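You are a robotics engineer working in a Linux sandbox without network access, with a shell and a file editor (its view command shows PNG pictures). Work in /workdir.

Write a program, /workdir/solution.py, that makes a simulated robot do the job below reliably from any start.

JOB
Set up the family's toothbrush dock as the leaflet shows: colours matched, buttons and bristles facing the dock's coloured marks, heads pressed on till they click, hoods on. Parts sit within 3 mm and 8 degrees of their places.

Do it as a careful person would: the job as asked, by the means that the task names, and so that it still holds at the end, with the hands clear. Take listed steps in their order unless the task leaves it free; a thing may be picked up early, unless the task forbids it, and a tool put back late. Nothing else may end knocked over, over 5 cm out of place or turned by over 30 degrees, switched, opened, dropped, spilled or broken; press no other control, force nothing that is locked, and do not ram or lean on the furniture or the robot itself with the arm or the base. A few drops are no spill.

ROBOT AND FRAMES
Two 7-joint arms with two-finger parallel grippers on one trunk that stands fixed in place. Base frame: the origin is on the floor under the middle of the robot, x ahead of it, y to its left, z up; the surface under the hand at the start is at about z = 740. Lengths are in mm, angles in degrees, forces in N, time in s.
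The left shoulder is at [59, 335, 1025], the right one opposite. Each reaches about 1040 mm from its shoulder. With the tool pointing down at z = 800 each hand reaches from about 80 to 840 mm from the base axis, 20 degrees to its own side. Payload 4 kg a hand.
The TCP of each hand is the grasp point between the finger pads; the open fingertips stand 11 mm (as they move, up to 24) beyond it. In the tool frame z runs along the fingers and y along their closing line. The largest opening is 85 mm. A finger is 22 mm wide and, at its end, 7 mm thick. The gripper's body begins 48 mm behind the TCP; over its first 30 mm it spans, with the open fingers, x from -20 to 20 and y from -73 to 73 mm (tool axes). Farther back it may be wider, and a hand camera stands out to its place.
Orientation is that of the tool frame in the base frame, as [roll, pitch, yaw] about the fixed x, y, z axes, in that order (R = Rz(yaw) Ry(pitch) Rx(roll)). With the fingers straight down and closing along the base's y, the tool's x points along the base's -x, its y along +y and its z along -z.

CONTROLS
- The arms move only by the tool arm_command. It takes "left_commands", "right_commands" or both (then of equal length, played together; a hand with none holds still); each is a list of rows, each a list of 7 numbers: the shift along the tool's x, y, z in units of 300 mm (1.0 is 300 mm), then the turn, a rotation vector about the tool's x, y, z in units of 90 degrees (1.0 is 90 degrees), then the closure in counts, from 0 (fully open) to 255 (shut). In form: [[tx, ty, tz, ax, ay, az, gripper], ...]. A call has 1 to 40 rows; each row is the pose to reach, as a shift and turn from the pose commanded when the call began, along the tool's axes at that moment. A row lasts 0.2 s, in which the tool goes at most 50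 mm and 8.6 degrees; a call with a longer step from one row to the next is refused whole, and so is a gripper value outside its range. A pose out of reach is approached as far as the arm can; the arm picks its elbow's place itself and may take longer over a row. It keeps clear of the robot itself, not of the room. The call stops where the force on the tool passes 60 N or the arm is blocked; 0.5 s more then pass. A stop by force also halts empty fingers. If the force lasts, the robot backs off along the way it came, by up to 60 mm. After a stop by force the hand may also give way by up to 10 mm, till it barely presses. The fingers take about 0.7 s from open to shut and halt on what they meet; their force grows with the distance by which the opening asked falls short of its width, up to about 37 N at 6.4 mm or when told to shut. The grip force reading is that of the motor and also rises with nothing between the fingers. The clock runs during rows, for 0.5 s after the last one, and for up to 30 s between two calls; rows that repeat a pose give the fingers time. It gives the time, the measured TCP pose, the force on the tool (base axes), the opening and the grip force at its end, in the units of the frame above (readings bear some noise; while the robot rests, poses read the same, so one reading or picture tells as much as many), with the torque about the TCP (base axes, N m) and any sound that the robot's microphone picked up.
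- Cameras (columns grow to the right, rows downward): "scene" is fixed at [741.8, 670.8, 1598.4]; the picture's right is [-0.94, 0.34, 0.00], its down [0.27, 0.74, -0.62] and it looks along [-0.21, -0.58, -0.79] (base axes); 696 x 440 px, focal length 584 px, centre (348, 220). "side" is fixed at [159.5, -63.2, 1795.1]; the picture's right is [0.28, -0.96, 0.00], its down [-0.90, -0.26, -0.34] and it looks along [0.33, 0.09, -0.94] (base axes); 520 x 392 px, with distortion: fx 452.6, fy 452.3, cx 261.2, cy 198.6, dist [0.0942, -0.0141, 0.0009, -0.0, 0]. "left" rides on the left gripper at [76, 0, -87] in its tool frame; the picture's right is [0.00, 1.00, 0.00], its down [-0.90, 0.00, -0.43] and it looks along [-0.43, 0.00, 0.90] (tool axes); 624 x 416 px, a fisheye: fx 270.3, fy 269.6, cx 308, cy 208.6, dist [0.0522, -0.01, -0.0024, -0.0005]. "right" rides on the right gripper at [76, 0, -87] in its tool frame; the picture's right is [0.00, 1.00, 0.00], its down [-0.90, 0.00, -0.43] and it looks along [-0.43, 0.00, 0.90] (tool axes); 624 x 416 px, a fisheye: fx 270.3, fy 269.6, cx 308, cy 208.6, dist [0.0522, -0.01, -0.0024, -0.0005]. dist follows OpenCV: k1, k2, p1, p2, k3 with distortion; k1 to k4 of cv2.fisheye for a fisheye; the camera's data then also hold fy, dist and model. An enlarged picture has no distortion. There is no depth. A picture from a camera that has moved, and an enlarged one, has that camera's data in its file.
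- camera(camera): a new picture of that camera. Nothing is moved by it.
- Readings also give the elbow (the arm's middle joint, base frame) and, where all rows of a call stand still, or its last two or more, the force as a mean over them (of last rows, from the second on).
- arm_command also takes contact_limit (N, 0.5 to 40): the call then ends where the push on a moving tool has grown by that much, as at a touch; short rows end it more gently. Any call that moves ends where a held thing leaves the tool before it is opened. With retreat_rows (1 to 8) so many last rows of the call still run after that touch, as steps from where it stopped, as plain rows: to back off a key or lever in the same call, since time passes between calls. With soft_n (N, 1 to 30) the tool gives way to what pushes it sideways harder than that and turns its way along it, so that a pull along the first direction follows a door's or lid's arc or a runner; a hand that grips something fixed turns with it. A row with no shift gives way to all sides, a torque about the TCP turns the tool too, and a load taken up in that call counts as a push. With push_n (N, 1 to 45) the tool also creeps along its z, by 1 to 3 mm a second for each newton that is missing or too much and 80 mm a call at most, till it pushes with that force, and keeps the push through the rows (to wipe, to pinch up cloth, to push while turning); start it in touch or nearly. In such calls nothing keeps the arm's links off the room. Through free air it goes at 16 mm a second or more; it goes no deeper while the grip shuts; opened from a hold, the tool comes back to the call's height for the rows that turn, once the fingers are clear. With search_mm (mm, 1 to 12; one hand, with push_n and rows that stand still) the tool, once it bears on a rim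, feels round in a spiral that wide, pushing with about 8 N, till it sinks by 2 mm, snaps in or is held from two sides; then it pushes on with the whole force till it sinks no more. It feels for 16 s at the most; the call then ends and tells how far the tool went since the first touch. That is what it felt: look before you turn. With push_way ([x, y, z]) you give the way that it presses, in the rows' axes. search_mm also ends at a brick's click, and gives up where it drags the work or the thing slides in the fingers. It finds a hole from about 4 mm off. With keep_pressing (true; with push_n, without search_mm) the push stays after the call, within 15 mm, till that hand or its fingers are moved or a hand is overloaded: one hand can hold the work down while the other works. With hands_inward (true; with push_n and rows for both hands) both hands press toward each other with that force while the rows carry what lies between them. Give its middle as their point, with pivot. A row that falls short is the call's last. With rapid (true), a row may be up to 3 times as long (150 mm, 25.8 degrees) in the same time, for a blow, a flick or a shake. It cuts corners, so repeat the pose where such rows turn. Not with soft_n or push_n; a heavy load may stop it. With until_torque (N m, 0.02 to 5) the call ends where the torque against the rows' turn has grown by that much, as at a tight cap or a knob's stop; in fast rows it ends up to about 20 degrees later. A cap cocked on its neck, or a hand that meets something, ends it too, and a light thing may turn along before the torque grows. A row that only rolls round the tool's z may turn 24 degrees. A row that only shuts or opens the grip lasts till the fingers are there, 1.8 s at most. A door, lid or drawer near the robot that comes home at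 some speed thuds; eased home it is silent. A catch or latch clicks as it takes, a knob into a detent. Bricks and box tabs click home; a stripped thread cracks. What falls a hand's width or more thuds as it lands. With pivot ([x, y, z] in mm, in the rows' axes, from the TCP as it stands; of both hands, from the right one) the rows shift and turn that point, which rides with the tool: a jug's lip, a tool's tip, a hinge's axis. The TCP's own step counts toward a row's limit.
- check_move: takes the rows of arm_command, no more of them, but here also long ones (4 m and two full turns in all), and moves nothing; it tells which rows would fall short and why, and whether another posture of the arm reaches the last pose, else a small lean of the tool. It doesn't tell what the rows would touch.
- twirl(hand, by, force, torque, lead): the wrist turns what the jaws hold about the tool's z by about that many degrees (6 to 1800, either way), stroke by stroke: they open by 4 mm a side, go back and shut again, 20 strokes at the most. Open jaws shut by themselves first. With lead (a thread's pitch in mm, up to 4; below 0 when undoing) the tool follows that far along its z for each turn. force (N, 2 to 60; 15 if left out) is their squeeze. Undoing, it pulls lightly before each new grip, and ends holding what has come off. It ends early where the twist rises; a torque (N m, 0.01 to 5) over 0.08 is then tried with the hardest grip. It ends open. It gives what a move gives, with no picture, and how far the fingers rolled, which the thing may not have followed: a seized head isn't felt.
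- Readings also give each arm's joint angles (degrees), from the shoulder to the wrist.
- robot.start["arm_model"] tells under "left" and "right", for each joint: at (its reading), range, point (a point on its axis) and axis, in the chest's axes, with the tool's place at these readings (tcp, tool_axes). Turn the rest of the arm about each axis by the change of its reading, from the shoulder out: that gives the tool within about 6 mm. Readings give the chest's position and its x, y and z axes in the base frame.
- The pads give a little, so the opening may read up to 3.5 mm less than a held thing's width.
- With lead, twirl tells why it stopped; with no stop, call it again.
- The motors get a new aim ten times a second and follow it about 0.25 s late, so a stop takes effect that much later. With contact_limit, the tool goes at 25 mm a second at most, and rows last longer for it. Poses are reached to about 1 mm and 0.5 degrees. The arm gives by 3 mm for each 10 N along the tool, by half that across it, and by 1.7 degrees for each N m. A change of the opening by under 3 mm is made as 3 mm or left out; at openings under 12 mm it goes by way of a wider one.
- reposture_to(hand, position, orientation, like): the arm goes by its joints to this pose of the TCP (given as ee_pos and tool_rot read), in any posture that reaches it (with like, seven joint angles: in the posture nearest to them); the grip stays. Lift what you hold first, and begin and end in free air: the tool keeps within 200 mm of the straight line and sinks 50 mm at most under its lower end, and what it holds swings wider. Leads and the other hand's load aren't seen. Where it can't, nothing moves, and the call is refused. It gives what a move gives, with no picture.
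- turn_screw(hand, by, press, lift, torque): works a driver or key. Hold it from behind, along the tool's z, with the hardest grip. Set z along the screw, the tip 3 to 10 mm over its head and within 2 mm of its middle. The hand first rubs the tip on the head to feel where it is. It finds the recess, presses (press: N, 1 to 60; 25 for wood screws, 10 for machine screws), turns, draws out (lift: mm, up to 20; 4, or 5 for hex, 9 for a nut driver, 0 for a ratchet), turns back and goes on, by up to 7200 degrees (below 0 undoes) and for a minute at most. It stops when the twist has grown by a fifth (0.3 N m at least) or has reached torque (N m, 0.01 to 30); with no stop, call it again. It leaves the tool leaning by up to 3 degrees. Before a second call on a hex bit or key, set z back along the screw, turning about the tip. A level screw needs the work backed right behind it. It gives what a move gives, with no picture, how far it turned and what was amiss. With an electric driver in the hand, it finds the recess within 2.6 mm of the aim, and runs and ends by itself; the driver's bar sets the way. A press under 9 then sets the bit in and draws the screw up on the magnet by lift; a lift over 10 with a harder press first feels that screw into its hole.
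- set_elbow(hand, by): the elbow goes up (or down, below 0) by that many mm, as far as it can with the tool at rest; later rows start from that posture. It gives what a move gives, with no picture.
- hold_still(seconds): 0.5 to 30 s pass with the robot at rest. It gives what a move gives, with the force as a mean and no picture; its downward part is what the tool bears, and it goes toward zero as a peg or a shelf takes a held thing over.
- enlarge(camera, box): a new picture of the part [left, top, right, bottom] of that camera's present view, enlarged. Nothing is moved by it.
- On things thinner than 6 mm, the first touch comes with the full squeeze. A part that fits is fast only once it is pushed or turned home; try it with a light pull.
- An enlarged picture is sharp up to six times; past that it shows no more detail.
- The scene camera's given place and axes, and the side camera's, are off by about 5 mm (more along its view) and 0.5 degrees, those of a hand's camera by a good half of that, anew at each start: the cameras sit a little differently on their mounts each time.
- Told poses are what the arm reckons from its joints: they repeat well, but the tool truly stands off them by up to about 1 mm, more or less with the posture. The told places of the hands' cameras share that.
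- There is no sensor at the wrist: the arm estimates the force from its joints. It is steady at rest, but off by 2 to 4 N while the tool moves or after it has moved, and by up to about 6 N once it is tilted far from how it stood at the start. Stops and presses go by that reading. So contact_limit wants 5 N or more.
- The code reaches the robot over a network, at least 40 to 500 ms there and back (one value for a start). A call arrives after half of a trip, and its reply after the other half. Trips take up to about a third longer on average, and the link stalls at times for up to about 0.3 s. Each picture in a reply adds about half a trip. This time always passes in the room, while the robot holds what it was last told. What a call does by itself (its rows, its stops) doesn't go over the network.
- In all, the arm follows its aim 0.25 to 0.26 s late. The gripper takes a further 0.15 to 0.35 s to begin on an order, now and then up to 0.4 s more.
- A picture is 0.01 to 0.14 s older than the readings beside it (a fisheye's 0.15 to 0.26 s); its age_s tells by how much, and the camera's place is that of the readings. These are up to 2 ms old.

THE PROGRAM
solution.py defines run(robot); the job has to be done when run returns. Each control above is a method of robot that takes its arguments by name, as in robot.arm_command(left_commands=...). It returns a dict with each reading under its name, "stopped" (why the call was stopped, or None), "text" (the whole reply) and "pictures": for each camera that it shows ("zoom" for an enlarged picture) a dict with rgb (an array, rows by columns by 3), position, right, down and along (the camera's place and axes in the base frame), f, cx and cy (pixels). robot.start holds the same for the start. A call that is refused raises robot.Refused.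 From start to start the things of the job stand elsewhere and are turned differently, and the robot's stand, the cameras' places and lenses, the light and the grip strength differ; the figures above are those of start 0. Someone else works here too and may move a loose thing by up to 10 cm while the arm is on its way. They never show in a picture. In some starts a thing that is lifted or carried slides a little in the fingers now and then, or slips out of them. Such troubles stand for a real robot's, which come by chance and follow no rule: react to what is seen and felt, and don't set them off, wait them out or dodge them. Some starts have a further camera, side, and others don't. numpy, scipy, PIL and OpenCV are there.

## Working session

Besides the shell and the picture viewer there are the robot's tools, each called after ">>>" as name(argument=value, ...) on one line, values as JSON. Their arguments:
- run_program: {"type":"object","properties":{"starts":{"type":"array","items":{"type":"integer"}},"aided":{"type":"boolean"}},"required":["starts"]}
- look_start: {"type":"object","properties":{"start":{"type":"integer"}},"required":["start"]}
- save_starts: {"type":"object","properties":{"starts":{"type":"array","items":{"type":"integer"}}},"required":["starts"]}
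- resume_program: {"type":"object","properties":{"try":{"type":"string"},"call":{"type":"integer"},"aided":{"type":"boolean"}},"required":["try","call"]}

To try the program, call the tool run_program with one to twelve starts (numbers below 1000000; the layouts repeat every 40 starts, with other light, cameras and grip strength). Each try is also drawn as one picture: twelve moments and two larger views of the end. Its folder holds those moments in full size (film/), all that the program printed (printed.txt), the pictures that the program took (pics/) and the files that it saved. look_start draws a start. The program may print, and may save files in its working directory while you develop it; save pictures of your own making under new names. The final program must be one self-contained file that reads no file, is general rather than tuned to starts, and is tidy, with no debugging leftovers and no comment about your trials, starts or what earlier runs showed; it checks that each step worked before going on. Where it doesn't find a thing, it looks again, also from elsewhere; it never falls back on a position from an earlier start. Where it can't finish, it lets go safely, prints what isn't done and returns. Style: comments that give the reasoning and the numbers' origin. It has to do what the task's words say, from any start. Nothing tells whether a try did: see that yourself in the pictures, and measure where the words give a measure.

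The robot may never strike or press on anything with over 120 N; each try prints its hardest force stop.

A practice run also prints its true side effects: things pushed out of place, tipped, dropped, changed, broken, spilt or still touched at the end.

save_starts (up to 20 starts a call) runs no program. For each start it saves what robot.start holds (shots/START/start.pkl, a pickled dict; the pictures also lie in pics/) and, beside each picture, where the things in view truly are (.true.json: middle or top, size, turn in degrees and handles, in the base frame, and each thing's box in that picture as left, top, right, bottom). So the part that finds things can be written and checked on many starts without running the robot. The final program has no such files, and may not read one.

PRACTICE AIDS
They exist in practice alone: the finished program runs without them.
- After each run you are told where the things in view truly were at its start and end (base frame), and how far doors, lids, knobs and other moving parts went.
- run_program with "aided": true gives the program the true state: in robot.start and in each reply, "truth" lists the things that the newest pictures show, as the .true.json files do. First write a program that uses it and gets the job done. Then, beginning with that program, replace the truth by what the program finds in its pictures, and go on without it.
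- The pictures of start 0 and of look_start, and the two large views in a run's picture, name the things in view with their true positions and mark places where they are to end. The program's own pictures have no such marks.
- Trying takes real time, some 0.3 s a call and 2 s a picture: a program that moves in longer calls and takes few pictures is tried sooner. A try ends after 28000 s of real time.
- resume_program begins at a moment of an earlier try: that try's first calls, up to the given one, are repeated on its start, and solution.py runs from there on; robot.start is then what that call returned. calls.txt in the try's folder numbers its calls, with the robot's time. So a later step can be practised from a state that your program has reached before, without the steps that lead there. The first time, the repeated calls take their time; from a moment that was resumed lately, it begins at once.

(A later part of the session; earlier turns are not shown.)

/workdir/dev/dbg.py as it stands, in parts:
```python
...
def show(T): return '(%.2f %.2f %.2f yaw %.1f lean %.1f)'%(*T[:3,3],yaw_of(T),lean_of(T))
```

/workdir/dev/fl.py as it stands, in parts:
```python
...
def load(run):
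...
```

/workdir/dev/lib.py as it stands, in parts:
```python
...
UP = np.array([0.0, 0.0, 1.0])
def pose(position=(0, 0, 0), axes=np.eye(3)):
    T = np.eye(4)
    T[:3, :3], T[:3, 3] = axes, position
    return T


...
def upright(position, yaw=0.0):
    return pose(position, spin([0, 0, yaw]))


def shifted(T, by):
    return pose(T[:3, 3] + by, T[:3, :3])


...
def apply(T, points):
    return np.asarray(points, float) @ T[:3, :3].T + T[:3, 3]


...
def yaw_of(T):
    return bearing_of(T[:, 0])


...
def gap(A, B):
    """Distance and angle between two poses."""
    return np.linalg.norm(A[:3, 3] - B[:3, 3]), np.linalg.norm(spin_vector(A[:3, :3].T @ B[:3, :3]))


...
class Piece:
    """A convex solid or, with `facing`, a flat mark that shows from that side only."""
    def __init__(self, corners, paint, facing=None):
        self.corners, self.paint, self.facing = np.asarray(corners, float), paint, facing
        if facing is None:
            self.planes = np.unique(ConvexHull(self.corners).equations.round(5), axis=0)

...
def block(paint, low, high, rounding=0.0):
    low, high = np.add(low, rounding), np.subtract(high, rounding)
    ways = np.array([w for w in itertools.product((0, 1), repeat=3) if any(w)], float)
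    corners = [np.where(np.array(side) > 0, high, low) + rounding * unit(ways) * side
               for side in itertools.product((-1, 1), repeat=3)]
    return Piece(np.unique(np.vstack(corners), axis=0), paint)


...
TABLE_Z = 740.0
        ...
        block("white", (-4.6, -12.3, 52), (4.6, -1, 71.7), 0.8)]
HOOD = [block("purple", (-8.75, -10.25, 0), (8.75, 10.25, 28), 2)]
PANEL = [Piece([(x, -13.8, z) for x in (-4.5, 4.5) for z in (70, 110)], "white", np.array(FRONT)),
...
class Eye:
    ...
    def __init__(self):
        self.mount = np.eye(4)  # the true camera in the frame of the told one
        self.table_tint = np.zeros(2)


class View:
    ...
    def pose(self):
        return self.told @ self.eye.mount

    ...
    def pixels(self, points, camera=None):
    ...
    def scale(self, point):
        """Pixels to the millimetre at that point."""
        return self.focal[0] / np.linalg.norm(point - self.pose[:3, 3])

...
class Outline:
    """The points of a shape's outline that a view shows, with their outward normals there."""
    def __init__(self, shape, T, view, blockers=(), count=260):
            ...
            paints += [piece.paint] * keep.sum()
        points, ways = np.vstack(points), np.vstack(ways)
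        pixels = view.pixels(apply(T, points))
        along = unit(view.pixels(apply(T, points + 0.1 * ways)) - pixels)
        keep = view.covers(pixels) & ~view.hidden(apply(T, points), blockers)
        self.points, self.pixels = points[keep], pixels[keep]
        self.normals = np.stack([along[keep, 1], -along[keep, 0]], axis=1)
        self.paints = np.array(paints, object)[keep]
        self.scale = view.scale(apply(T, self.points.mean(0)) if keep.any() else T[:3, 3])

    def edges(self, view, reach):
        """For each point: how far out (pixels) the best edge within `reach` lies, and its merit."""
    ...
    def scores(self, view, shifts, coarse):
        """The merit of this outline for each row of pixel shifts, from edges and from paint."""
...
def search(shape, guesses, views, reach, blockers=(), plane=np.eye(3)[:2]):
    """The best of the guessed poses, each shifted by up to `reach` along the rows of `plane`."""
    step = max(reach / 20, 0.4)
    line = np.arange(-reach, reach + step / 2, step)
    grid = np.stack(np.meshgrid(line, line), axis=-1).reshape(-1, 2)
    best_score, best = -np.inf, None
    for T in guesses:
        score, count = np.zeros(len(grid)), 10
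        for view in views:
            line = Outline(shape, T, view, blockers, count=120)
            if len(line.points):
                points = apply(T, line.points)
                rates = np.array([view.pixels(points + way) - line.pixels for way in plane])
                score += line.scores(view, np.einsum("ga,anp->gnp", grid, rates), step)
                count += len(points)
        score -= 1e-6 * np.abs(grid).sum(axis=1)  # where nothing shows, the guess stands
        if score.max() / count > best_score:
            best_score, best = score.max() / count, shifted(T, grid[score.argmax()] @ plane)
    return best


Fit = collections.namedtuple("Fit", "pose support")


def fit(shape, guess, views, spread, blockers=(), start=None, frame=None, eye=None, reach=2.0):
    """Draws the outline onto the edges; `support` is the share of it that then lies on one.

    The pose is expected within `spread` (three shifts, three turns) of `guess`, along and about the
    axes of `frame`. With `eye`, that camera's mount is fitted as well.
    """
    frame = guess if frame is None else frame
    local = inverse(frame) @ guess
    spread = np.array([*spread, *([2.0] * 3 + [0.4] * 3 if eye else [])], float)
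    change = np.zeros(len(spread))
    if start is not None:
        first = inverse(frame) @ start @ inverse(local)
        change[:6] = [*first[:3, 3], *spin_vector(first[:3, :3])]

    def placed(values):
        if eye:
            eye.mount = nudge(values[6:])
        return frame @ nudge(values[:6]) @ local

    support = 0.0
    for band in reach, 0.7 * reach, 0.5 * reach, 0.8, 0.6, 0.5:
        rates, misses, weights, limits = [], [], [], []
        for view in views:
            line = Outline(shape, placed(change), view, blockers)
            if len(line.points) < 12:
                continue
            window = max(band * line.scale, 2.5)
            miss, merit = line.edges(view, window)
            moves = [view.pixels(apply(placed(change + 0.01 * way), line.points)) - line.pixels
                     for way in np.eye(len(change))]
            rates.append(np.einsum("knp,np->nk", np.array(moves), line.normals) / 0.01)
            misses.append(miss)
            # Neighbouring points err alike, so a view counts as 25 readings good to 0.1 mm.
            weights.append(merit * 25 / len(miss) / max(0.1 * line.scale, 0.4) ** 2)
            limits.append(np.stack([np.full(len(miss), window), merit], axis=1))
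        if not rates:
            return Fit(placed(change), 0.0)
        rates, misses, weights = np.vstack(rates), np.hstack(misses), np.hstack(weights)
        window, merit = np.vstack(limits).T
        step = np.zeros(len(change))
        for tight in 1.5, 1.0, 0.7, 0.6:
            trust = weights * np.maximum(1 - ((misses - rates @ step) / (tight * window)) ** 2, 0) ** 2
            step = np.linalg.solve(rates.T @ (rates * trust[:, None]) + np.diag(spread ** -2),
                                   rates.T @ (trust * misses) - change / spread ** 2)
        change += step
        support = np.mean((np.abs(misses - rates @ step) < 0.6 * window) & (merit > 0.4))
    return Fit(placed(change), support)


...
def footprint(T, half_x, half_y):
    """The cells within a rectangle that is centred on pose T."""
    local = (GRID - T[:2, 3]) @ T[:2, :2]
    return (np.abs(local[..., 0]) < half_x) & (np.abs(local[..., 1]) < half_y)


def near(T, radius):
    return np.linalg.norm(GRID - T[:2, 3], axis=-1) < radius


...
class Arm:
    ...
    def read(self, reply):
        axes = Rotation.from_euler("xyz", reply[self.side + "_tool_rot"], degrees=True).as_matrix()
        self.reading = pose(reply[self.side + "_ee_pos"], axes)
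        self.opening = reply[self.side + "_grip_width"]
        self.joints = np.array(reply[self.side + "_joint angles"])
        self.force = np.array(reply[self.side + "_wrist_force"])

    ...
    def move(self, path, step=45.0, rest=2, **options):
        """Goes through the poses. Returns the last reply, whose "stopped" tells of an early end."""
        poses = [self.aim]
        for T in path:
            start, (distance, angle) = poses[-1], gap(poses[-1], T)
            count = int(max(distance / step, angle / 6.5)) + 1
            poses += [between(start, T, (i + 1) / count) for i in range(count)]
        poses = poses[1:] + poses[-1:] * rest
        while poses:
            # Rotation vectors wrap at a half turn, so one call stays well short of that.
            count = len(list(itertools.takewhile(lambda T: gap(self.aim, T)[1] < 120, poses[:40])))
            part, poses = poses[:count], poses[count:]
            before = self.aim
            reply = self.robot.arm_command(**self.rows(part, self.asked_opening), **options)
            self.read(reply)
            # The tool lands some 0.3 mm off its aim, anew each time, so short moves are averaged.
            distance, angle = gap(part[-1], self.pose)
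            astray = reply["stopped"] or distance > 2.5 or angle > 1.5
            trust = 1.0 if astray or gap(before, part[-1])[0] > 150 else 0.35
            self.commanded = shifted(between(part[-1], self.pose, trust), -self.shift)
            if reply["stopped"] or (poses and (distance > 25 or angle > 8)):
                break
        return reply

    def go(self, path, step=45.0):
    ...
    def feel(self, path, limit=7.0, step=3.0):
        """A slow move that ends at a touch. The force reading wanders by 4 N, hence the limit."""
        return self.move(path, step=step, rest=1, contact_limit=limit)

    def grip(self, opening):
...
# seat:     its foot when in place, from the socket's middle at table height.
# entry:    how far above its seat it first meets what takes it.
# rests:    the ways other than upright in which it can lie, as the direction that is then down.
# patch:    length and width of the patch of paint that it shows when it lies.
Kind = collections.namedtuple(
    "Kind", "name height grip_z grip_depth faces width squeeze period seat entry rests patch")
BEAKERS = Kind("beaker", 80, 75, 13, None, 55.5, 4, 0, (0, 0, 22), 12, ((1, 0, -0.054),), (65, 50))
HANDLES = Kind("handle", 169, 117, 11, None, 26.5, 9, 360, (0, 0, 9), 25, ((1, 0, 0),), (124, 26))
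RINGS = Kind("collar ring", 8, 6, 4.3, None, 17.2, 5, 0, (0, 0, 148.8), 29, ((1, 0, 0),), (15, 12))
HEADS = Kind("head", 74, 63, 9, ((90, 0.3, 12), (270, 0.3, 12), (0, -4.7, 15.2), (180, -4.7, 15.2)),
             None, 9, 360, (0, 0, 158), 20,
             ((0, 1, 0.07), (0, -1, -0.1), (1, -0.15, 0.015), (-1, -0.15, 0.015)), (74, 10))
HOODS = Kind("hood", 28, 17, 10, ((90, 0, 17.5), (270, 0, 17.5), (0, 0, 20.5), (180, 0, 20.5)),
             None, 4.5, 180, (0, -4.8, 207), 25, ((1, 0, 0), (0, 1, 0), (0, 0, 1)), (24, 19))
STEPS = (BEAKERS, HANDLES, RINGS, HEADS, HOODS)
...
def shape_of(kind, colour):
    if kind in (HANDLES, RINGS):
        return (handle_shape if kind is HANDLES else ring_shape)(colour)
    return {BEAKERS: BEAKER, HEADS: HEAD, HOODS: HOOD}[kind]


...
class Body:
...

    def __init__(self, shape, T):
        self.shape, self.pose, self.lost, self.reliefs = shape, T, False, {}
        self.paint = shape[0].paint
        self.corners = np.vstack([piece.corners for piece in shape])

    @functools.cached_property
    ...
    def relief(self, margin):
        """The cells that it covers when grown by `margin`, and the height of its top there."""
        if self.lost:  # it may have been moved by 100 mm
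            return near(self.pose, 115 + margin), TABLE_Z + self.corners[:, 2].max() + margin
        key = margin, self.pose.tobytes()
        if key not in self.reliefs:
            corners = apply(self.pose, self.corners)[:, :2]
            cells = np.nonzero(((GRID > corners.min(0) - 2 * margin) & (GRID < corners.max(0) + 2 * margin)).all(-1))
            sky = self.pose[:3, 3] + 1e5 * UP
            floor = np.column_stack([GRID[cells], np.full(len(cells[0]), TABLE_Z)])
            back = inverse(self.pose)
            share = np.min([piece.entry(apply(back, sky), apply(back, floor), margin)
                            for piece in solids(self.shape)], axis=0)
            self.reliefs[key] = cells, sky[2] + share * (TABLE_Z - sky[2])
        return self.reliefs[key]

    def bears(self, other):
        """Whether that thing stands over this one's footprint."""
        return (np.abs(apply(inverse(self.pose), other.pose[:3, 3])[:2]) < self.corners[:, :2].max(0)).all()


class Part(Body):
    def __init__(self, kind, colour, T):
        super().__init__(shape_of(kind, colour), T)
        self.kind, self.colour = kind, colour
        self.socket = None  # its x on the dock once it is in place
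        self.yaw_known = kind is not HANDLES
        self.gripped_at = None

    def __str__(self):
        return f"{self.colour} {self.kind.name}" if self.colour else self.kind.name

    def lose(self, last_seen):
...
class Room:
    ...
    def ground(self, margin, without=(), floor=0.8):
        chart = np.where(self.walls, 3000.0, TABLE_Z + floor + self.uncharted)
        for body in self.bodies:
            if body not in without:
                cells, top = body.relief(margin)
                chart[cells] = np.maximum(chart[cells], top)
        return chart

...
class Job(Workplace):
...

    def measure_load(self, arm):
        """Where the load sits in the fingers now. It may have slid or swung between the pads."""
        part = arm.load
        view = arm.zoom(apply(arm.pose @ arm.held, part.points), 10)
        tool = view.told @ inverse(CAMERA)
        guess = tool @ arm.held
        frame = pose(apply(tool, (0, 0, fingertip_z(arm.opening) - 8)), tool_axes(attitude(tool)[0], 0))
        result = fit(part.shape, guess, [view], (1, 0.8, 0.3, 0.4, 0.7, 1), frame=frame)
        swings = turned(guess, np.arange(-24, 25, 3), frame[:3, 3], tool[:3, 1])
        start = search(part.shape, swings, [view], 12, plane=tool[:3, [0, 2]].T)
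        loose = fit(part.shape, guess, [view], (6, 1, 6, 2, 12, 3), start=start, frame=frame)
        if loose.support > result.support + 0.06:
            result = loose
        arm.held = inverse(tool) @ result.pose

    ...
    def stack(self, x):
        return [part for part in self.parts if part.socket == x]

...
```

View /tmp/m.png

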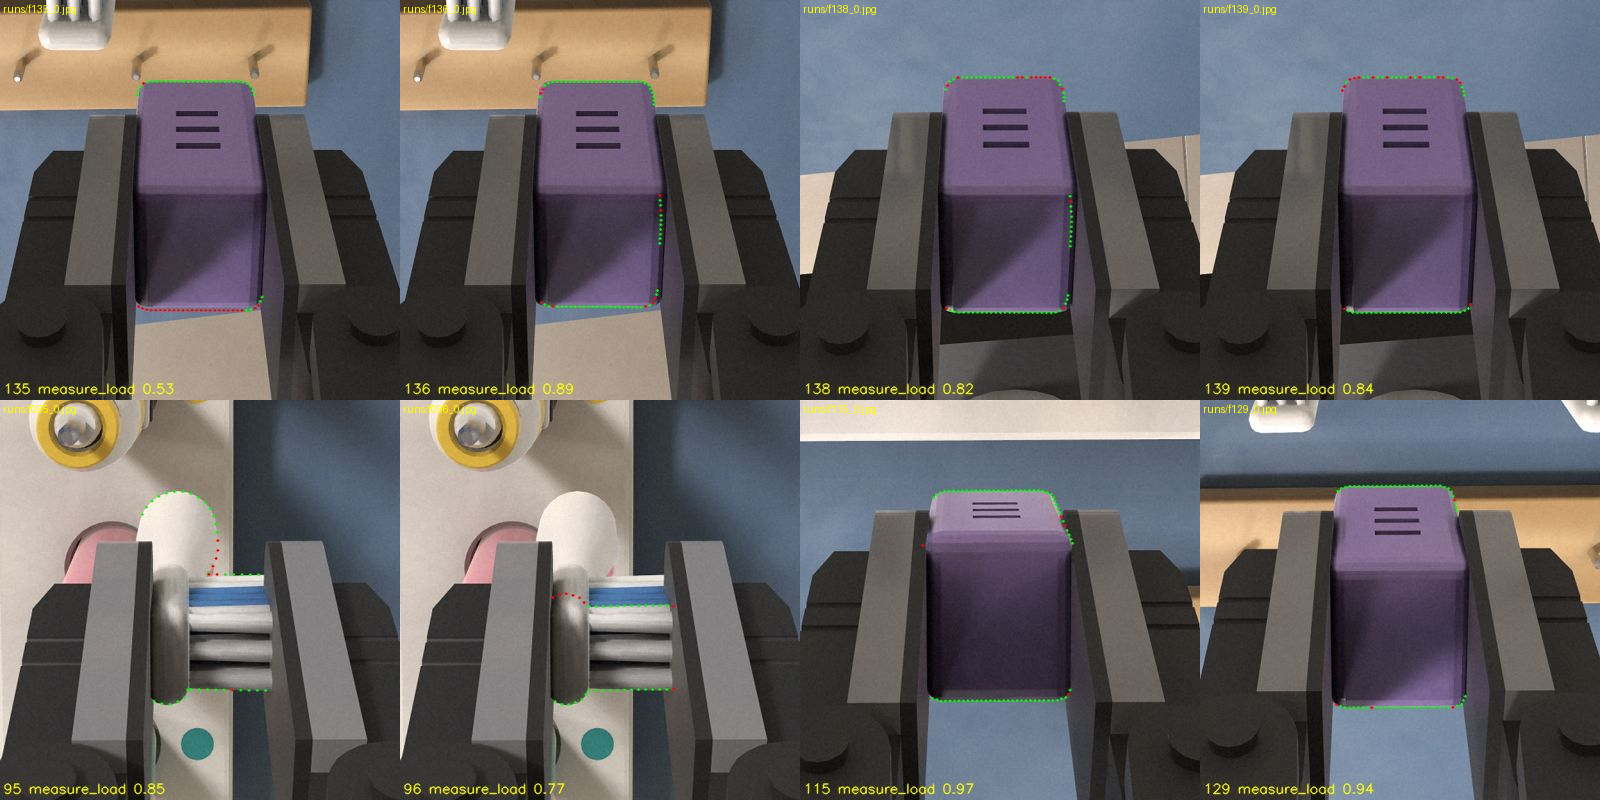

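```bash
cd /workdir && for r in 014_start0 014_start1; do echo $r; grep -E "TAKE|measure_load" runs/$r/log.txt | awk '/TAKE/{n=$2" "$3" "$(NF-12)" "$(NF-11); next} {print n, $0}' | sed 's/  */ /g; s/measure_load //' | cut -c1-130 | awk 'NR%2==1{a=$0; next}{print a, " | ", $(NF-4),$(NF-3),$(NF-2),$(NF-1),$NF}' ; done | cut -c1-170
```

```text
014_start0
beaker (604.0 55.5] tilt fit8 (566.9 -63.0 800.7 y-90.0 l0.1)>(565.9 -62.2 800.2 y-90.0 l0.7) s=0.58  |  -63.5 800.3 y-89.2 l1.4) s=0.58
red handle 26.5] tilt fit15 (566.9 11.2 802.3 y-90.4 l0.2)>(566.8 11.1 802.0 y-90.6 l0.4) s=0.82  |  11.0 801.8 y-91.5 l0.4) s=0.80
yellow handle 26.5] tilt fit24 (568.6 70.4 801.2 y-90.1 l0.1)>(568.2 70.7 800.9 y-90.0 l0.4) s=0.84  |  70.7 800.7 y-88.5 l0.4) s=0.83
pink handle 26.5] tilt fit35 (569.4 130.1 801.1 y-90.3 l0.2)>(569.3 130.4 800.8 y-90.2 l0.2) s=0.86  |  130.4 800.6 y-89.7 l0.1) s=0.88
teal handle 26.5] tilt fit51 (568.3 190.5 800.3 y-90.3 l0.0)>(568.8 190.6 800.2 y-90.2 l0.1) s=0.87  |  190.6 800.0 y-89.3 l0.1) s=0.90
red collar 17.2] tilt fit58 (566.0 -14.1 930.2 y-90.4 l0.2)>(566.2 -13.9 930.1 y-90.5 l0.2) s=0.93  |  -13.9 930.0 y-91.1 l0.4) s=0.93
yellow collar 17.2] tilt fit64 (549.2 55.2 930.0 y-90.1 l0.3)>(549.6 55.4 930.6 y-90.1 l0.7) s=0.95  |  55.2 931.9 y-89.6 l1.1) s=0.93
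pink collar 17.2] tilt fit69 (560.0 107.3 929.7 y-90.1 l0.2)>(560.3 107.6 929.8 y-90.1 l0.2) s=0.96  |  107.6 929.8 y-90.4 l0.3) s=0.96
teal collar 17.2] tilt fit74 (549.7 175.0 930.0 y-90.2 l0.1)>(550.3 175.1 930.4 y-90.2 l0.4) s=0.93  |  175.1 931.2 y-90.6 l1.4) s=0.92
head (443.0 ] tilt fit80 (568.8 -10.6 930.9 y-90.3 l0.3)>(569.0 -11.0 931.0 y-89.8 l0.9) s=0.74  |  -11.0 930.9 y-88.6 l1.2) s=0.77
head (459.2 15.2] tilt fit86 (588.4 55.0 929.4 y-90.3 l0.3)>(588.5 54.9 929.4 y-90.0 l0.6) s=0.87  |  37.8 915.6 y-90.3 l13.4) s=0.58
head (474.9 15.2] tilt fit92 (589.2 85.5 929.6 y-90.3 l0.2)>(589.1 85.5 929.6 y-89.9 l0.2) s=0.74  |  61.8 927.3 y-89.3 l13.6) s=0.41
head (490.6 15.2] tilt fit98 (588.6 145.1 930.1 y-90.3 l0.3)>(588.2 145.1 930.1 y-90.0 l0.4) s=0.70  |  116.6 927.4 y-89.6 l18.5) s=0.56
hood (472.5 20.5] tilt fit106 (583.6 -4.8 1003.7 y-90.3 l0.1)>(583.5 -4.9 1003.9 y-90.3 l0.9) s=0.89  |  -4.7 1005.1 y-90.3 l0.2) s=0.94
hood (401.0 17.5] tilt fit114 (534.7 50.8 984.6 y89.9 l0.1)>(534.7 51.1 984.7 y90.0 l0.3) s=0.79  |  51.1 985.5 y89.9 l0.8) s=0.76
hood (697.0 20.5] tilt fit124 (544.6 144.8 984.0 y89.8 l0.1)>(544.7 144.4 984.0 y88.9 l0.1) s=0.91  |  143.9 985.8 y88.8 l1.5) s=0.90
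hood (374.8 17.5] tilt fit130 (534.4 170.5 984.1 y89.7 l0.2)>(534.7 170.8 984.1 y89.8 l0.3) s=0.98  |  170.9 982.4 y89.8 l2.3) s=0.34
014_start1
beaker (464.8 55.5] tilt fit8 (653.2 -141.9 800.9 y-98.7 l0.1)>(654.7 -143.3 800.6 y-98.9 l1.2) s=0.62  |  -143.3 799.6 y-99.0 l1.3) s=0.57
red handle 26.5] tilt fit15 (643.3 -212.8 801.4 y81.6 l0.4)>(643.3 -213.9 801.0 y81.8 l0.3) s=0.89  |  -213.8 800.5 y82.3 l0.3) s=0.90
yellow handle 26.5] tilt fit25 (633.8 -274.2 802.9 y81.8 l0.5)>(633.3 -274.6 802.6 y81.5 l0.6) s=0.89  |  -274.6 802.4 y80.7 l0.6) s=0.85
pink handle 26.5] tilt fit33 (449.2 0.2 770.5 y-44.9 l0.1)>(449.1 0.2 770.2 y-45.2 l0.1) s=0.91  |  0.2 769.9 y-46.8 l0.1) s=0.91
pink handle 26.5] tilt fit37 (700.6 -0.9 769.5 y44.7 l0.2)>(700.3 -1.2 769.4 y44.4 l0.3) s=0.90  |  -1.3 769.3 y42.6 l0.4) s=0.89
pink handle 26.5] tilt fit42 (623.8 -333.0 802.0 y81.4 l0.2)>(624.0 -333.0 801.5 y81.3 l0.2) s=0.77  |  -333.0 801.0 y80.1 l0.2) s=0.75
teal handle 26.5] tilt fit50 (450.4 0.1 768.0 y15.0 l0.3)>(450.1 -0.3 767.8 y15.2 l0.3) s=0.81  |  -0.3 767.5 y16.6 l0.3) s=0.87
teal handle 26.5] tilt fit54 (701.4 -0.2 769.0 y104.7 l0.1)>(701.6 -0.2 768.6 y104.9 l0.1) s=0.76  |  -0.2 768.4 y106.3 l0.1) s=0.73
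teal handle 26.5] tilt fit59 (615.1 -390.8 800.9 y81.5 l0.2)>(614.4 -390.3 800.8 y81.7 l0.5) s=0.84  |  -390.2 800.7 y82.7 l0.5) s=0.85
red collar 17.2] tilt fit66 (618.1 -206.7 930.4 y-158.4 l0.0)>(618.3 -206.9 930.8 y-158.3 l0.3) s=0.96  |  -207.2 931.6 y-157.6 l0.5) s=0.96
yellow collar 17.2] tilt fit71 (651.4 -290.1 930.3 y81.7 l0.2)>(651.2 -290.1 930.2 y81.7 l0.1) s=0.86  |  -290.3 929.8 y82.2 l0.2) s=0.87
pink collar 17.2] tilt fit76 (607.2 -314.7 930.2 y126.3 l0.3)>(607.3 -315.0 930.6 y126.3 l0.4) s=0.91  |  -315.3 931.3 y125.7 l0.4) s=0.90
teal collar 17.2] tilt fit81 (638.1 -403.7 930.6 y81.8 l0.5)>(637.9 -403.7 930.5 y81.8 l0.5) s=0.92  |  -403.8 930.4 y81.7 l0.7) s=0.91
head (485.9 15.2] tilt fit90 (659.9 -231.1 930.2 y81.2 l0.2)>(660.6 -231.3 930.1 y80.4 l1.0) s=0.85  |  -238.4 933.5 y80.7 l7.3) s=0.65
head (492.6 15.2] tilt fit95 (651.5 -290.7 930.0 y81.6 l0.4)>(652.0 -290.9 929.9 y80.9 l1.0) s=0.85  |  -310.1 936.6 y82.2 l17.4) s=0.77
head (499.4 15.2] tilt fit100 (642.5 -349.6 930.4 y81.6 l0.0)>(642.7 -349.2 930.5 y80.2 l0.5) s=0.81  |  -348.9 931.5 y79.4 l0.2) s=0.81
head (506.2 15.2] tilt fit105 (599.0 -374.6 930.4 y81.4 l0.3)>(599.8 -374.7 930.4 y82.0 l0.9) s=0.76  |  -355.9 937.7 y81.2 l16.8) s=0.76
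hood (532.6 17.5] tilt fit115 (614.1 -229.3 984.6 y81.5 l0.1)>(614.2 -229.1 984.5 y81.5 l0.7) s=0.97  |  -229.1 984.0 y81.5 l0.5) s=0.97
hood (551.8 20.5] tilt fit121 (653.8 -305.9 984.2 y81.2 l0.2)>(653.7 -305.9 984.2 y81.1 l0.2) s=0.90  |  -305.9 984.2 y81.1 l0.3) s=0.91
hood (590.7 17.5] tilt fit129 (612.2 -350.5 1004.3 y81.6 l0.1)>(612.5 -350.3 1004.4 y81.6 l0.7) s=0.94  |  -350.4 1003.6 y81.6 l1.7) s=0.93
hood (415.2 17.5] tilt fit135 (602.8 -409.5 984.3 y81.4 l0.3)>(603.3 -409.4 984.6 y80.9 l0.6) s=0.53  |  -409.7 979.3 y82.2 l11.7) s=0.89
hood (415.2 17.5] tilt fit138 (588.4 -407.4 984.6 y81.3 l0.1)>(588.9 -407.4 985.0 y81.4 l0.1) s=0.82  |  -407.4 989.2 y80.1 l12.5) s=0.84
hood (415.2 17.5] tilt fit141 (587.5 -407.2 984.2 y81.5 l0.2)>(587.0 -407.2 984.0 y81.8 l0.1) s=0.84  |  -407.3 988.8 y80.5 l14.0) s=0.87
hood (415.2 17.5] tilt fit144 (587.9 -406.7 984.7 y81.4 l0.1)>(588.4 -406.7 985.1 y81.4 l0.1) s=0.90  |  -406.7 987.6 y81.4 l8.6) s=0.89
hood (415.2 17.5] tilt fit147 (591.9 -494.3 769.8 y76.7 l1.5)>(590.7 -494.1 768.4 y76.6 l1.8) s=0.82  |  -494.6 768.4 y76.9 l11.9) s=0.86
hood (592.9 20.5] tilt fit154 (623.4 -497.1 770.3 y75.1 l0.1)>(623.1 -496.9 770.3 y75.1 l0.4) s=0.78  |  -497.2 768.6 y74.9 l1.4) s=0.80
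hood (623.0 20.5] tilt fit161 (622.8 -498.7 770.1 y74.7 l0.2)>(622.3 -498.4 770.0 y74.6 l0.4) s=0.88  |  -499.0 767.1 y74.6 l1.3) s=0.86
```

```bash
cd /workdir && python3 - <<'E'
import json,glob
f=sorted(glob.glob('shots/*/pics/*.true.json'))[0]
d=json.load(open(f)); t=d['things'] if isinstance(d,dict) else d
for x in t[:4]: print(x)
E
cat runs/014_start0/printed.txt | head -20; grep -c . runs/014_start0/log.txt; grep -B6 -A3 "left the" runs/014_start0/log.txt | cut -c1-220
```

```text
{'name': 'toothbrush dock', 'centre': [569.0, 56.0, 757.0], 'size': [330.0, 80.0, 34.0], 'yaw': -90.0, 'tilt': 0, 'foot_top_z': [740.0, 774.0], 'box': [146, 201, 337, 251]}
{'name': 'rinsing beaker', 'centre': [606.0, -204.0, 780.0], 'size': [56.0, 55.0, 80.0], 'yaw': -8.0, 'tilt': 0, 'foot_top_z': [740.0, 820.0], 'box': [90, 224, 137, 272]}
{'name': 'teal toothbrush handle', 'centre': [608.0, 408.0, 825.0], 'size': [27.0, 27.0, 169.0], 'yaw': -39.0, 'tilt': 0, 'foot_top_z': [740.0, 909.0], 'box': [420, 233, 477, 304]}
{'name': 'teal collar ring', 'centre': [430.0, 80.0, 744.0], 'size': [17.0, 17.0, 8.0], 'yaw': 89.0, 'tilt': 0, 'foot_top_z': [740.0, 748.0], 'box': [240, 136, 252, 149]}
Setback: the teal handle slipped out of the fingers.
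587
      #158 l take (601.8 411.3 917.8 az-42 t20) e[-0.6 -0.5 -0.4] w42.5 F[-0.7  0.5  0.8] J[-19  32  -1  91 -23  49  75]
    fit41 measure (607.3 408.7 740.7 y-42.2 l0.0)>(607.5 408.4 740.7 y-38.8 l0.1) s=0.90
      #160 l take (603.5 412.9 918.1 az-42 t20) e[0.2 0.8 0.5] w42.5 F[-0.2 -0.3  0.5] J[-19  32  -1  90 -22  49  74]
      #161 l take (603.3 412.4 872.8 az-42 t20) e[ 0.   0.3 -0.4] w42.5 F[-1.2 -0.6  2. ] J[-20  36  -2  93 -24  43  77]
    fit42 measure (607.9 408.0 740.7 y-42.2 l0.0)>(607.5 408.3 740.1 y-40.6 l0.1) s=0.83
      #163 l grip (603.4 412.3 873.3 az-42 t20) e w25.5 F[-1.1 -0.7  2. ] J[-20  36  -2  94 -24  43  77]
      #164 l take (603.8 412.1 903.4 az-42 t20) e[ 0.5 -0.   0.2] w17.6 F[-0.6  1.   1.4] J[-19  34  -2  92 -23  47  75] STOP  4 (left hand): the held thing left the tool; the commanded pose is now the measured one
!! SETBACK the teal handle slipped out of the fingers call 164
FIND teal handle (608.6 408.4 770.6 y-42.2 l0.2) call 164 real 272
      #166 l look_from (498.5 484.7 953.3 az-90 t0) e[-0.   0.3  0.3] w84.7 F[0.4 0.  0.9] J[-23  26  -5  90   2  63 108]
```

```bash
cd /workdir && ls runs/014_start1/pics | head -5; ls runs/014_start1/pics | grep -c true; for r in 014_start0 014_start1; do echo $r; grep -E "read_button|truth.*handle|PUT|SETDOWN" runs/$r/log.txt | sed 's/  */ /g' | cut -c1-120 | awk '/truth/{t=$0; next} {if(t) print t; t=""; print}' | head -42; done
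```

```text
000_left.json
000_left.png
000_right.json
000_right.png
000_scene.json
0
014_start0
 truth dock [569 56 757] y-90 t0; rinsing beaker [ 606 -204 780] y-8 t0; teal handle [608 408 825] y-39 t0; teal ring [4
 PUT call 66
 fit11 read_button (527.4 353.8 740.5 y-135.0 l0.0)>(527.3 353.8 740.8 y-131.1 l0.1) s=0.89
 truth red handle [528 355 855] y-134 t0
 PUT call 88
 truth red handle [569 11 834] y-93 t0
 fit18 read_button (568.7 10.5 749.7 y-93.1 l0.0)>(568.6 10.5 749.8 y-92.8 l0.0) s=0.91
 fit20 read_button (479.6 200.1 740.7 y-48.0 l0.0)>(479.5 200.1 741.0 y-50.2 l0.2) s=0.82
 truth yellow handle [481 201 855] y-47 t0
 PUT call 113
 truth yellow handle [569 71 834] y-87 t0
 fit27 read_button (568.0 70.2 749.8 y-87.1 l0.0)>(567.9 70.2 749.9 y-87.6 l0.0) s=0.92
 fit29 read_button (472.4 457.7 740.6 y-159.0 l0.0)>(472.3 457.7 740.8 y-161.8 l0.1) s=0.89
 fit31 read_button (472.6 458.4 741.2 y-161.8 l0.0)>(472.6 458.4 741.3 y-162.0 l0.1) s=0.96
 truth pink handle [474 458 855] y-162 t0
 PUT call 140
 truth pink handle [570 130 834] y-90 t0
 fit38 read_button (568.7 129.7 749.5 y-90.1 l0.0)>(568.5 129.7 749.6 y-90.3 l0.1) s=0.90
 fit40 read_button (606.7 408.0 740.5 y-42.0 l0.0)>(606.6 408.0 740.7 y-42.2 l0.1) s=0.90
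 fit47 read_button (605.7 407.7 740.7 y-38.1 l0.0)>(605.7 407.6 741.0 y-41.2 l0.1) s=0.88
 truth teal handle [607 408 855] y-37 t0
 PUT call 195
 truth teal handle [570 191 834] y-86 t0
 fit54 read_button (568.8 189.9 749.4 y-87.1 l0.0)>(568.8 189.9 749.5 y-86.5 l0.0) s=0.89
 PUT call 219
 PUT call 242
 PUT call 263
 PUT call 283
 PUT call 308
 truth red handle [573 13 834] y-94 t4; red ring [577 15 894] y-70 t4
 PUT call 335
 PUT call 363
 truth pink handle [571 133 834] y-90 t2; pink ring [572 135 893] y32 t2; head [569 137 935] y-91 t2
 PUT call 394
 PUT call 420
 PUT call 444
 PUT call 475
 PUT call 495
014_start1
 truth dock [ 636 -258 757] y82 t0; rinsing beaker [ 465 -502 780] y-174 t0; teal handle [684 327 825] y-52 t0; teal rin
 PUT call 67
 fit11 read_button (459.2 259.3 740.4 y-81.0 l0.0)>(459.1 259.3 740.6 y-80.5 l0.1) s=0.92
 truth red handle [459 260 855] y-80 t0
 PUT call 90
 truth red handle [ 643 -213 834] y83 t0
 fit18 read_button (643.2 -213.5 749.7 y81.6 l0.0)>(643.6 -213.7 750.1 y81.0 l0.1) s=0.90
 fit21 read_button (683.6 132.6 741.2 y-6.0 l0.0)>(683.6 132.5 741.5 y-4.3 l0.1) s=0.92
 truth yellow handle [683 133 855] y-6 t0
 PUT call 120
 truth yellow handle [ 634 -272 834] y80 t0
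 fit28 read_button (633.7 -272.4 749.4 y81.5 l0.0)>(633.8 -272.4 749.4 y80.3 l0.0) s=0.86
 fit30 read_button (425.9 323.8 740.7 y-138.0 l0.0)>(425.8 323.9 741.0 y-133.3 l0.1) s=0.94
 truth pink handle [425 325 854] y-136 t0
 SETDOWN (449.0 0.0 740.0 y-45.0 l0.0) call 147
 truth pink handle [449 0 825] y-48 t0
 SETDOWN (701.0 0.0 740.0 y45.0 l0.0) call 183
 truth pink handle [702 1 825] y42 t0
 PUT call 206
 truth pink handle [ 625 -332 834] y79 t0
 fit45 read_button (625.3 -332.2 749.4 y78.5 l0.0)>(625.3 -332.2 749.4 y79.0 l0.0) s=0.86
 fit47 read_button (684.3 326.3 740.7 y-48.0 l0.0)>(684.2 326.4 740.9 y-54.8 l0.1) s=0.91
 truth teal handle [685 327 855] y-52 t0
 SETDOWN (449.0 0.0 740.0 y15.0 l0.0) call 232
 truth teal handle [449 1 825] y18 t0
 SETDOWN (701.0 0.0 740.0 y105.0 l0.0) call 268
 truth teal handle [701 1 825] y108 t0
 PUT call 287
 truth teal handle [ 617 -392 834] y84 t0
 fit62 read_button (616.6 -392.1 749.6 y81.5 l0.0)>(616.7 -392.2 749.7 y84.0 l0.0) s=0.92
 PUT call 308
 PUT call 329
 PUT call 349
 PUT call 370
 PUT call 405
 PUT call 428
 PUT call 451
 PUT call 473
 PUT call 502
 PUT call 522
 PUT call 545
 PUT call 565
```

```bash
cd /workdir && python3 - <<'E'
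import re
def sub(f,a,b,n=1):
    s=open(f).read(); assert s.count(a)>=1,(f,a); assert n!=1 or s.count(a)==1,(f,a,s.count(a)); open(f,'w').write(s.replace(a,b))
S='dev/src/10_shapes.py';V='dev/src/20_vision.py';A='dev/src/40_arm.py';P='dev/src/50_plan.py';J='dev/src/60_job.py'
sub(S,'''HOOD = [block("purple", (-8.75, -10.25, 0), (8.75, 10.25, 28), 2)]''',
'''HOOD = [block("purple", (-8.75, -10.25, 0), (8.75, 10.25, 28), 2),
        Piece([(x, y, 0) for x in (-7.25, 7.25) for y in (-8.5, 8.5)], None, -UP)]''')
# evidence
sub(V,'''        self.scale = view.scale(apply(T, self.points.mean(0)) if keep.any() else T[:3, 3])
''','''        self.scale = view.scale(apply(T, self.points.mean(0)) if keep.any() else T[:3, 3])
        self.pitch = spacing * view.focal[0] / self.scale  # mm from one point to the next
''')
sub(V,'''    line = np.arange(-reach, reach + step / 2, step)
    grid = np.stack(np.meshgrid(line, line), axis=-1).reshape(-1, 2)
    best_score, best = -np.inf, None
    for T in guesses:
        score, count = np.zeros(len(grid)), 10
        for view in views:
            line = Outline(shape, T, view, blockers, count=120)
            if len(line.points):
                points = apply(T, line.points)
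                rates = np.array([view.pixels(points + way) - line.pixels for way in plane])
                score += line.scores(view, np.einsum("ga,anp->gnp", grid, rates), step)
                count += len(points)
        score -= 1e-6 * np.abs(grid).sum(axis=1)  # where nothing shows, the guess stands
        if score.max() / count > best_score:
            best_score, best = score.max() / count, shifted(T, grid[score.argmax()] @ plane)
    return best


Fit = collections.namedtuple("Fit", "pose support")
''','''    grid = np.array(list(itertools.product(np.arange(-reach, reach + step / 2, step), repeat=len(plane))))
    best_score, best = -np.inf, None
    for T in guesses:
        score = -1e-6 * np.abs(grid).sum(axis=1)  # where nothing shows, the guess stands
        for view in views:
            line = Outline(shape, T, view, blockers, count=120)
            if len(line.points):
                points = apply(T, line.points)
                rates = np.array([view.pixels(points + way) - line.pixels for way in plane])
                merits = line.scores(view, np.einsum("ga,anp->gnp", grid, rates), step)
                score += line.pitch * (merits - 0.15 * len(points))  # 0.15 a point comes by chance
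        if score.max() > best_score:
            best_score, best = score.max(), shifted(T, grid[score.argmax()] @ plane)
    return best


class Fit(collections.namedtuple("Fit", "pose support length")):
    """`support` is the share of the outline's visible `length` that lies on edges."""

    @property
    def evidence(self):
        """For comparing poses that show more or less of a thing. A wrong pose has a support near 0.4."""
        return self.length * (self.support - 0.4)


def likeliest(fits):
    return max(fits, key=lambda result: result.evidence)
''')
sub(V,'''    """Draws the outline onto the edges; `support` is the share of it that then lies on one.
''','''    """Draws the shape's outline onto the edges that the views show.
''')
sub(V,'''    support = 0.0
    for band in reach, 0.7 * reach, 0.5 * reach, 0.8, 0.6, 0.5:
        rates, misses, weights, limits = [], [], [], []
''','''    for band in reach, 0.7 * reach, 0.5 * reach, 0.8, 0.6, 0.5:
        rates, misses, weights, limits, length = [], [], [], [], 0.0
''')
sub(V,'''            limits.append(np.stack([np.full(len(miss), window), merit], axis=1))
        if not rates:
            return Fit(placed(change), 0.0)
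''','''            limits.append(np.stack([np.full(len(miss), window), merit], axis=1))
            length += line.pitch * len(miss)
        if not rates:
            return Fit(placed(change), 0.0, 0.0)
''')
sub(V,'''        support = np.mean((np.abs(misses - rates @ step) < 0.6 * window) & (merit > 0.4))
    return Fit(placed(change), support)
''','''    return Fit(placed(change), np.mean((np.abs(misses - rates @ step) < 0.6 * window) & (merit > 0.4)), length)
''')
# arm
sub(A,'''            # The tool lands some 0.3 mm off its aim, anew each time, so short moves are averaged.
            distance, angle = gap(part[-1], self.pose)
            astray = reply["stopped"] or distance > 2.5 or angle > 1.5
            trust = 1.0 if astray or gap(before, part[-1])[0] > 150 else 0.35
''','''            distance, angle = gap(part[-1], self.pose)
            if options and distance > 1.2 and not reply["stopped"]:
                trust = 0.0  # the tool is held back by what it presses on, and the command stands
            elif reply["stopped"] or distance > 2.5 or angle > 1.5 or gap(before, part[-1])[0] > 150:
                trust = 1.0
            else:
                trust = 0.35  # the tool lands some 0.3 mm off its aim, anew each time
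''')
sub(A,'''        return self.move(path, step=step, rest=1, contact_limit=limit)
''','''        reply = self.move(path, step=step, rest=1, contact_limit=limit)
        self.ease()
        return reply

    def press(self, force):
        """Pushes down, harder step by step, till there is a click. Returns whether there was one."""
        start, unloaded = self.pose, self.force[2]
        for _ in range(14):
            missing = force - (self.force[2] - unloaded)
            drift = self.pose[:3, 3] - start[:3, 3]
            if missing < 0 or drift[2] < -16:  # nothing has further than that to go
                break
            # The arm pushes with up to 3.3 N for each mm. It yields sideways too, which is steered out.
            step = -drift * (1, 1, 0) - np.clip(missing / 3.3, 2, 6) * UP
            reply = self.move([shifted(self.aim, step)], step=4, rest=1, contact_limit=28)
            if reply["stopped"] or reply.get("heard"):
                break
        self.ease()
        return bool(reply.get("heard"))

    def ease(self):
        """Takes the push off, so that the tool doesn't lunge when it comes free."""
        if gap(self.pose, self.aim)[0] > 1.2:
            self.move([self.pose], step=12)
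''')
# plan
sub(P,'''# entry:    how far above its seat it first meets what takes it.
''','''# entry:    how far above its seat it first meets what takes it.
# binds:    from this height above its seat on it is well in, and may grip what takes it.
''')
sub(P,'period seat entry rests patch")','period seat entry binds rests patch")')
sub(P,'(0, 0, 22), 12, (','(0, 0, 22), 12, 6, (')
sub(P,'(0, 0, 9), 25, (','(0, 0, 9), 25, 18, (')
sub(P,'(0, 0, 148.8), 29, (','(0, 0, 148.8), 29, 5.5, (')
sub(P,'(0, 0, 158), 20,\n','(0, 0, 158), 20, 15,\n')
sub(P,'(0, -4.8, 207), 25, (','(0, -4.8, 207), 25, 18, (')
sub(P,'''    def __init__(self, shape, T):
        self.shape, self.pose, self.lost, self.reliefs = shape, T, False, {}
        self.paint = shape[0].paint
        self.corners = np.vstack([piece.corners for piece in shape])
''','''    def __init__(self, name, shape, T):
        self.name, self.shape, self.pose, self.lost, self.reliefs = name, shape, T, False, {}
        self.paint = shape[0].paint
        self.corners = np.vstack([piece.corners for piece in shape])

    def __str__(self):
        return self.name
''')
sub(P,'''        if self.lost:  # it may have been moved by 100 mm
            return near(self.pose, 115 + margin), TABLE_Z + self.corners[:, 2].max() + margin
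        key''','''        key''')
sub(P,'''    def bears(self, other):''','''    def whereabouts(self, margin):
        """Like `relief`, for a thing that may have been moved by 100 mm."""
        half_x, half_y, height = self.corners.max(axis=0)
        foot = TABLE_Z if self.lost else self.pose[2, 3]
        place = upright(self.pose[:3, 3], yaw_of(self.pose))
        return footprint(place, half_x + 100 + margin, half_y + 100 + margin), foot + height + margin

    def bears(self, other):''')
sub(P,'''        super().__init__(shape_of(kind, colour), T)
        self.kind, self.colour = kind, colour
        self.socket = None  # its x on the dock once it is in place
        self.yaw_known = kind is not HANDLES
        self.gripped_at = None

    def __str__(self):
        return f"{self.colour} {self.kind.name}" if self.colour else self.kind.name
''','''        super().__init__(f"{colour} {kind.name}" if colour else kind.name, shape_of(kind, colour), T)
        self.kind, self.colour = kind, colour
        self.socket = None  # its x on the dock once it is in place
        self.checked = False  # it has been seen to sit there
        self.needs_press = False
        self.yaw_known = kind is not HANDLES
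        self.gripped_at = None
''')
sub(P,'''        for body in self.bodies:
            if body not in without:
                cells, top = body.relief(margin)
''','''        lost = [body for body in self.bodies if body.lost]
        for body in self.bodies:
            if body not in without:
                adrift = body.lost or any(other.bears(body) for other in lost if not isinstance(other, Part))
                cells, top = body.whereabouts(margin) if adrift else body.relief(margin)
''')
E
grep -n "Body(" dev/src/*.py dev/*.py | grep -v lib.py
```

```text
dev/debug.py:58:    s.dock, s.rack, s.leaflet = [Body(sh, v[0]) for sh, v in zip((DOCK, RACK, LEAFLET), d['fixed'])]
dev/pl.py:6:        if 'dock' in nm: j.dock=Body(DOCK,P)
```

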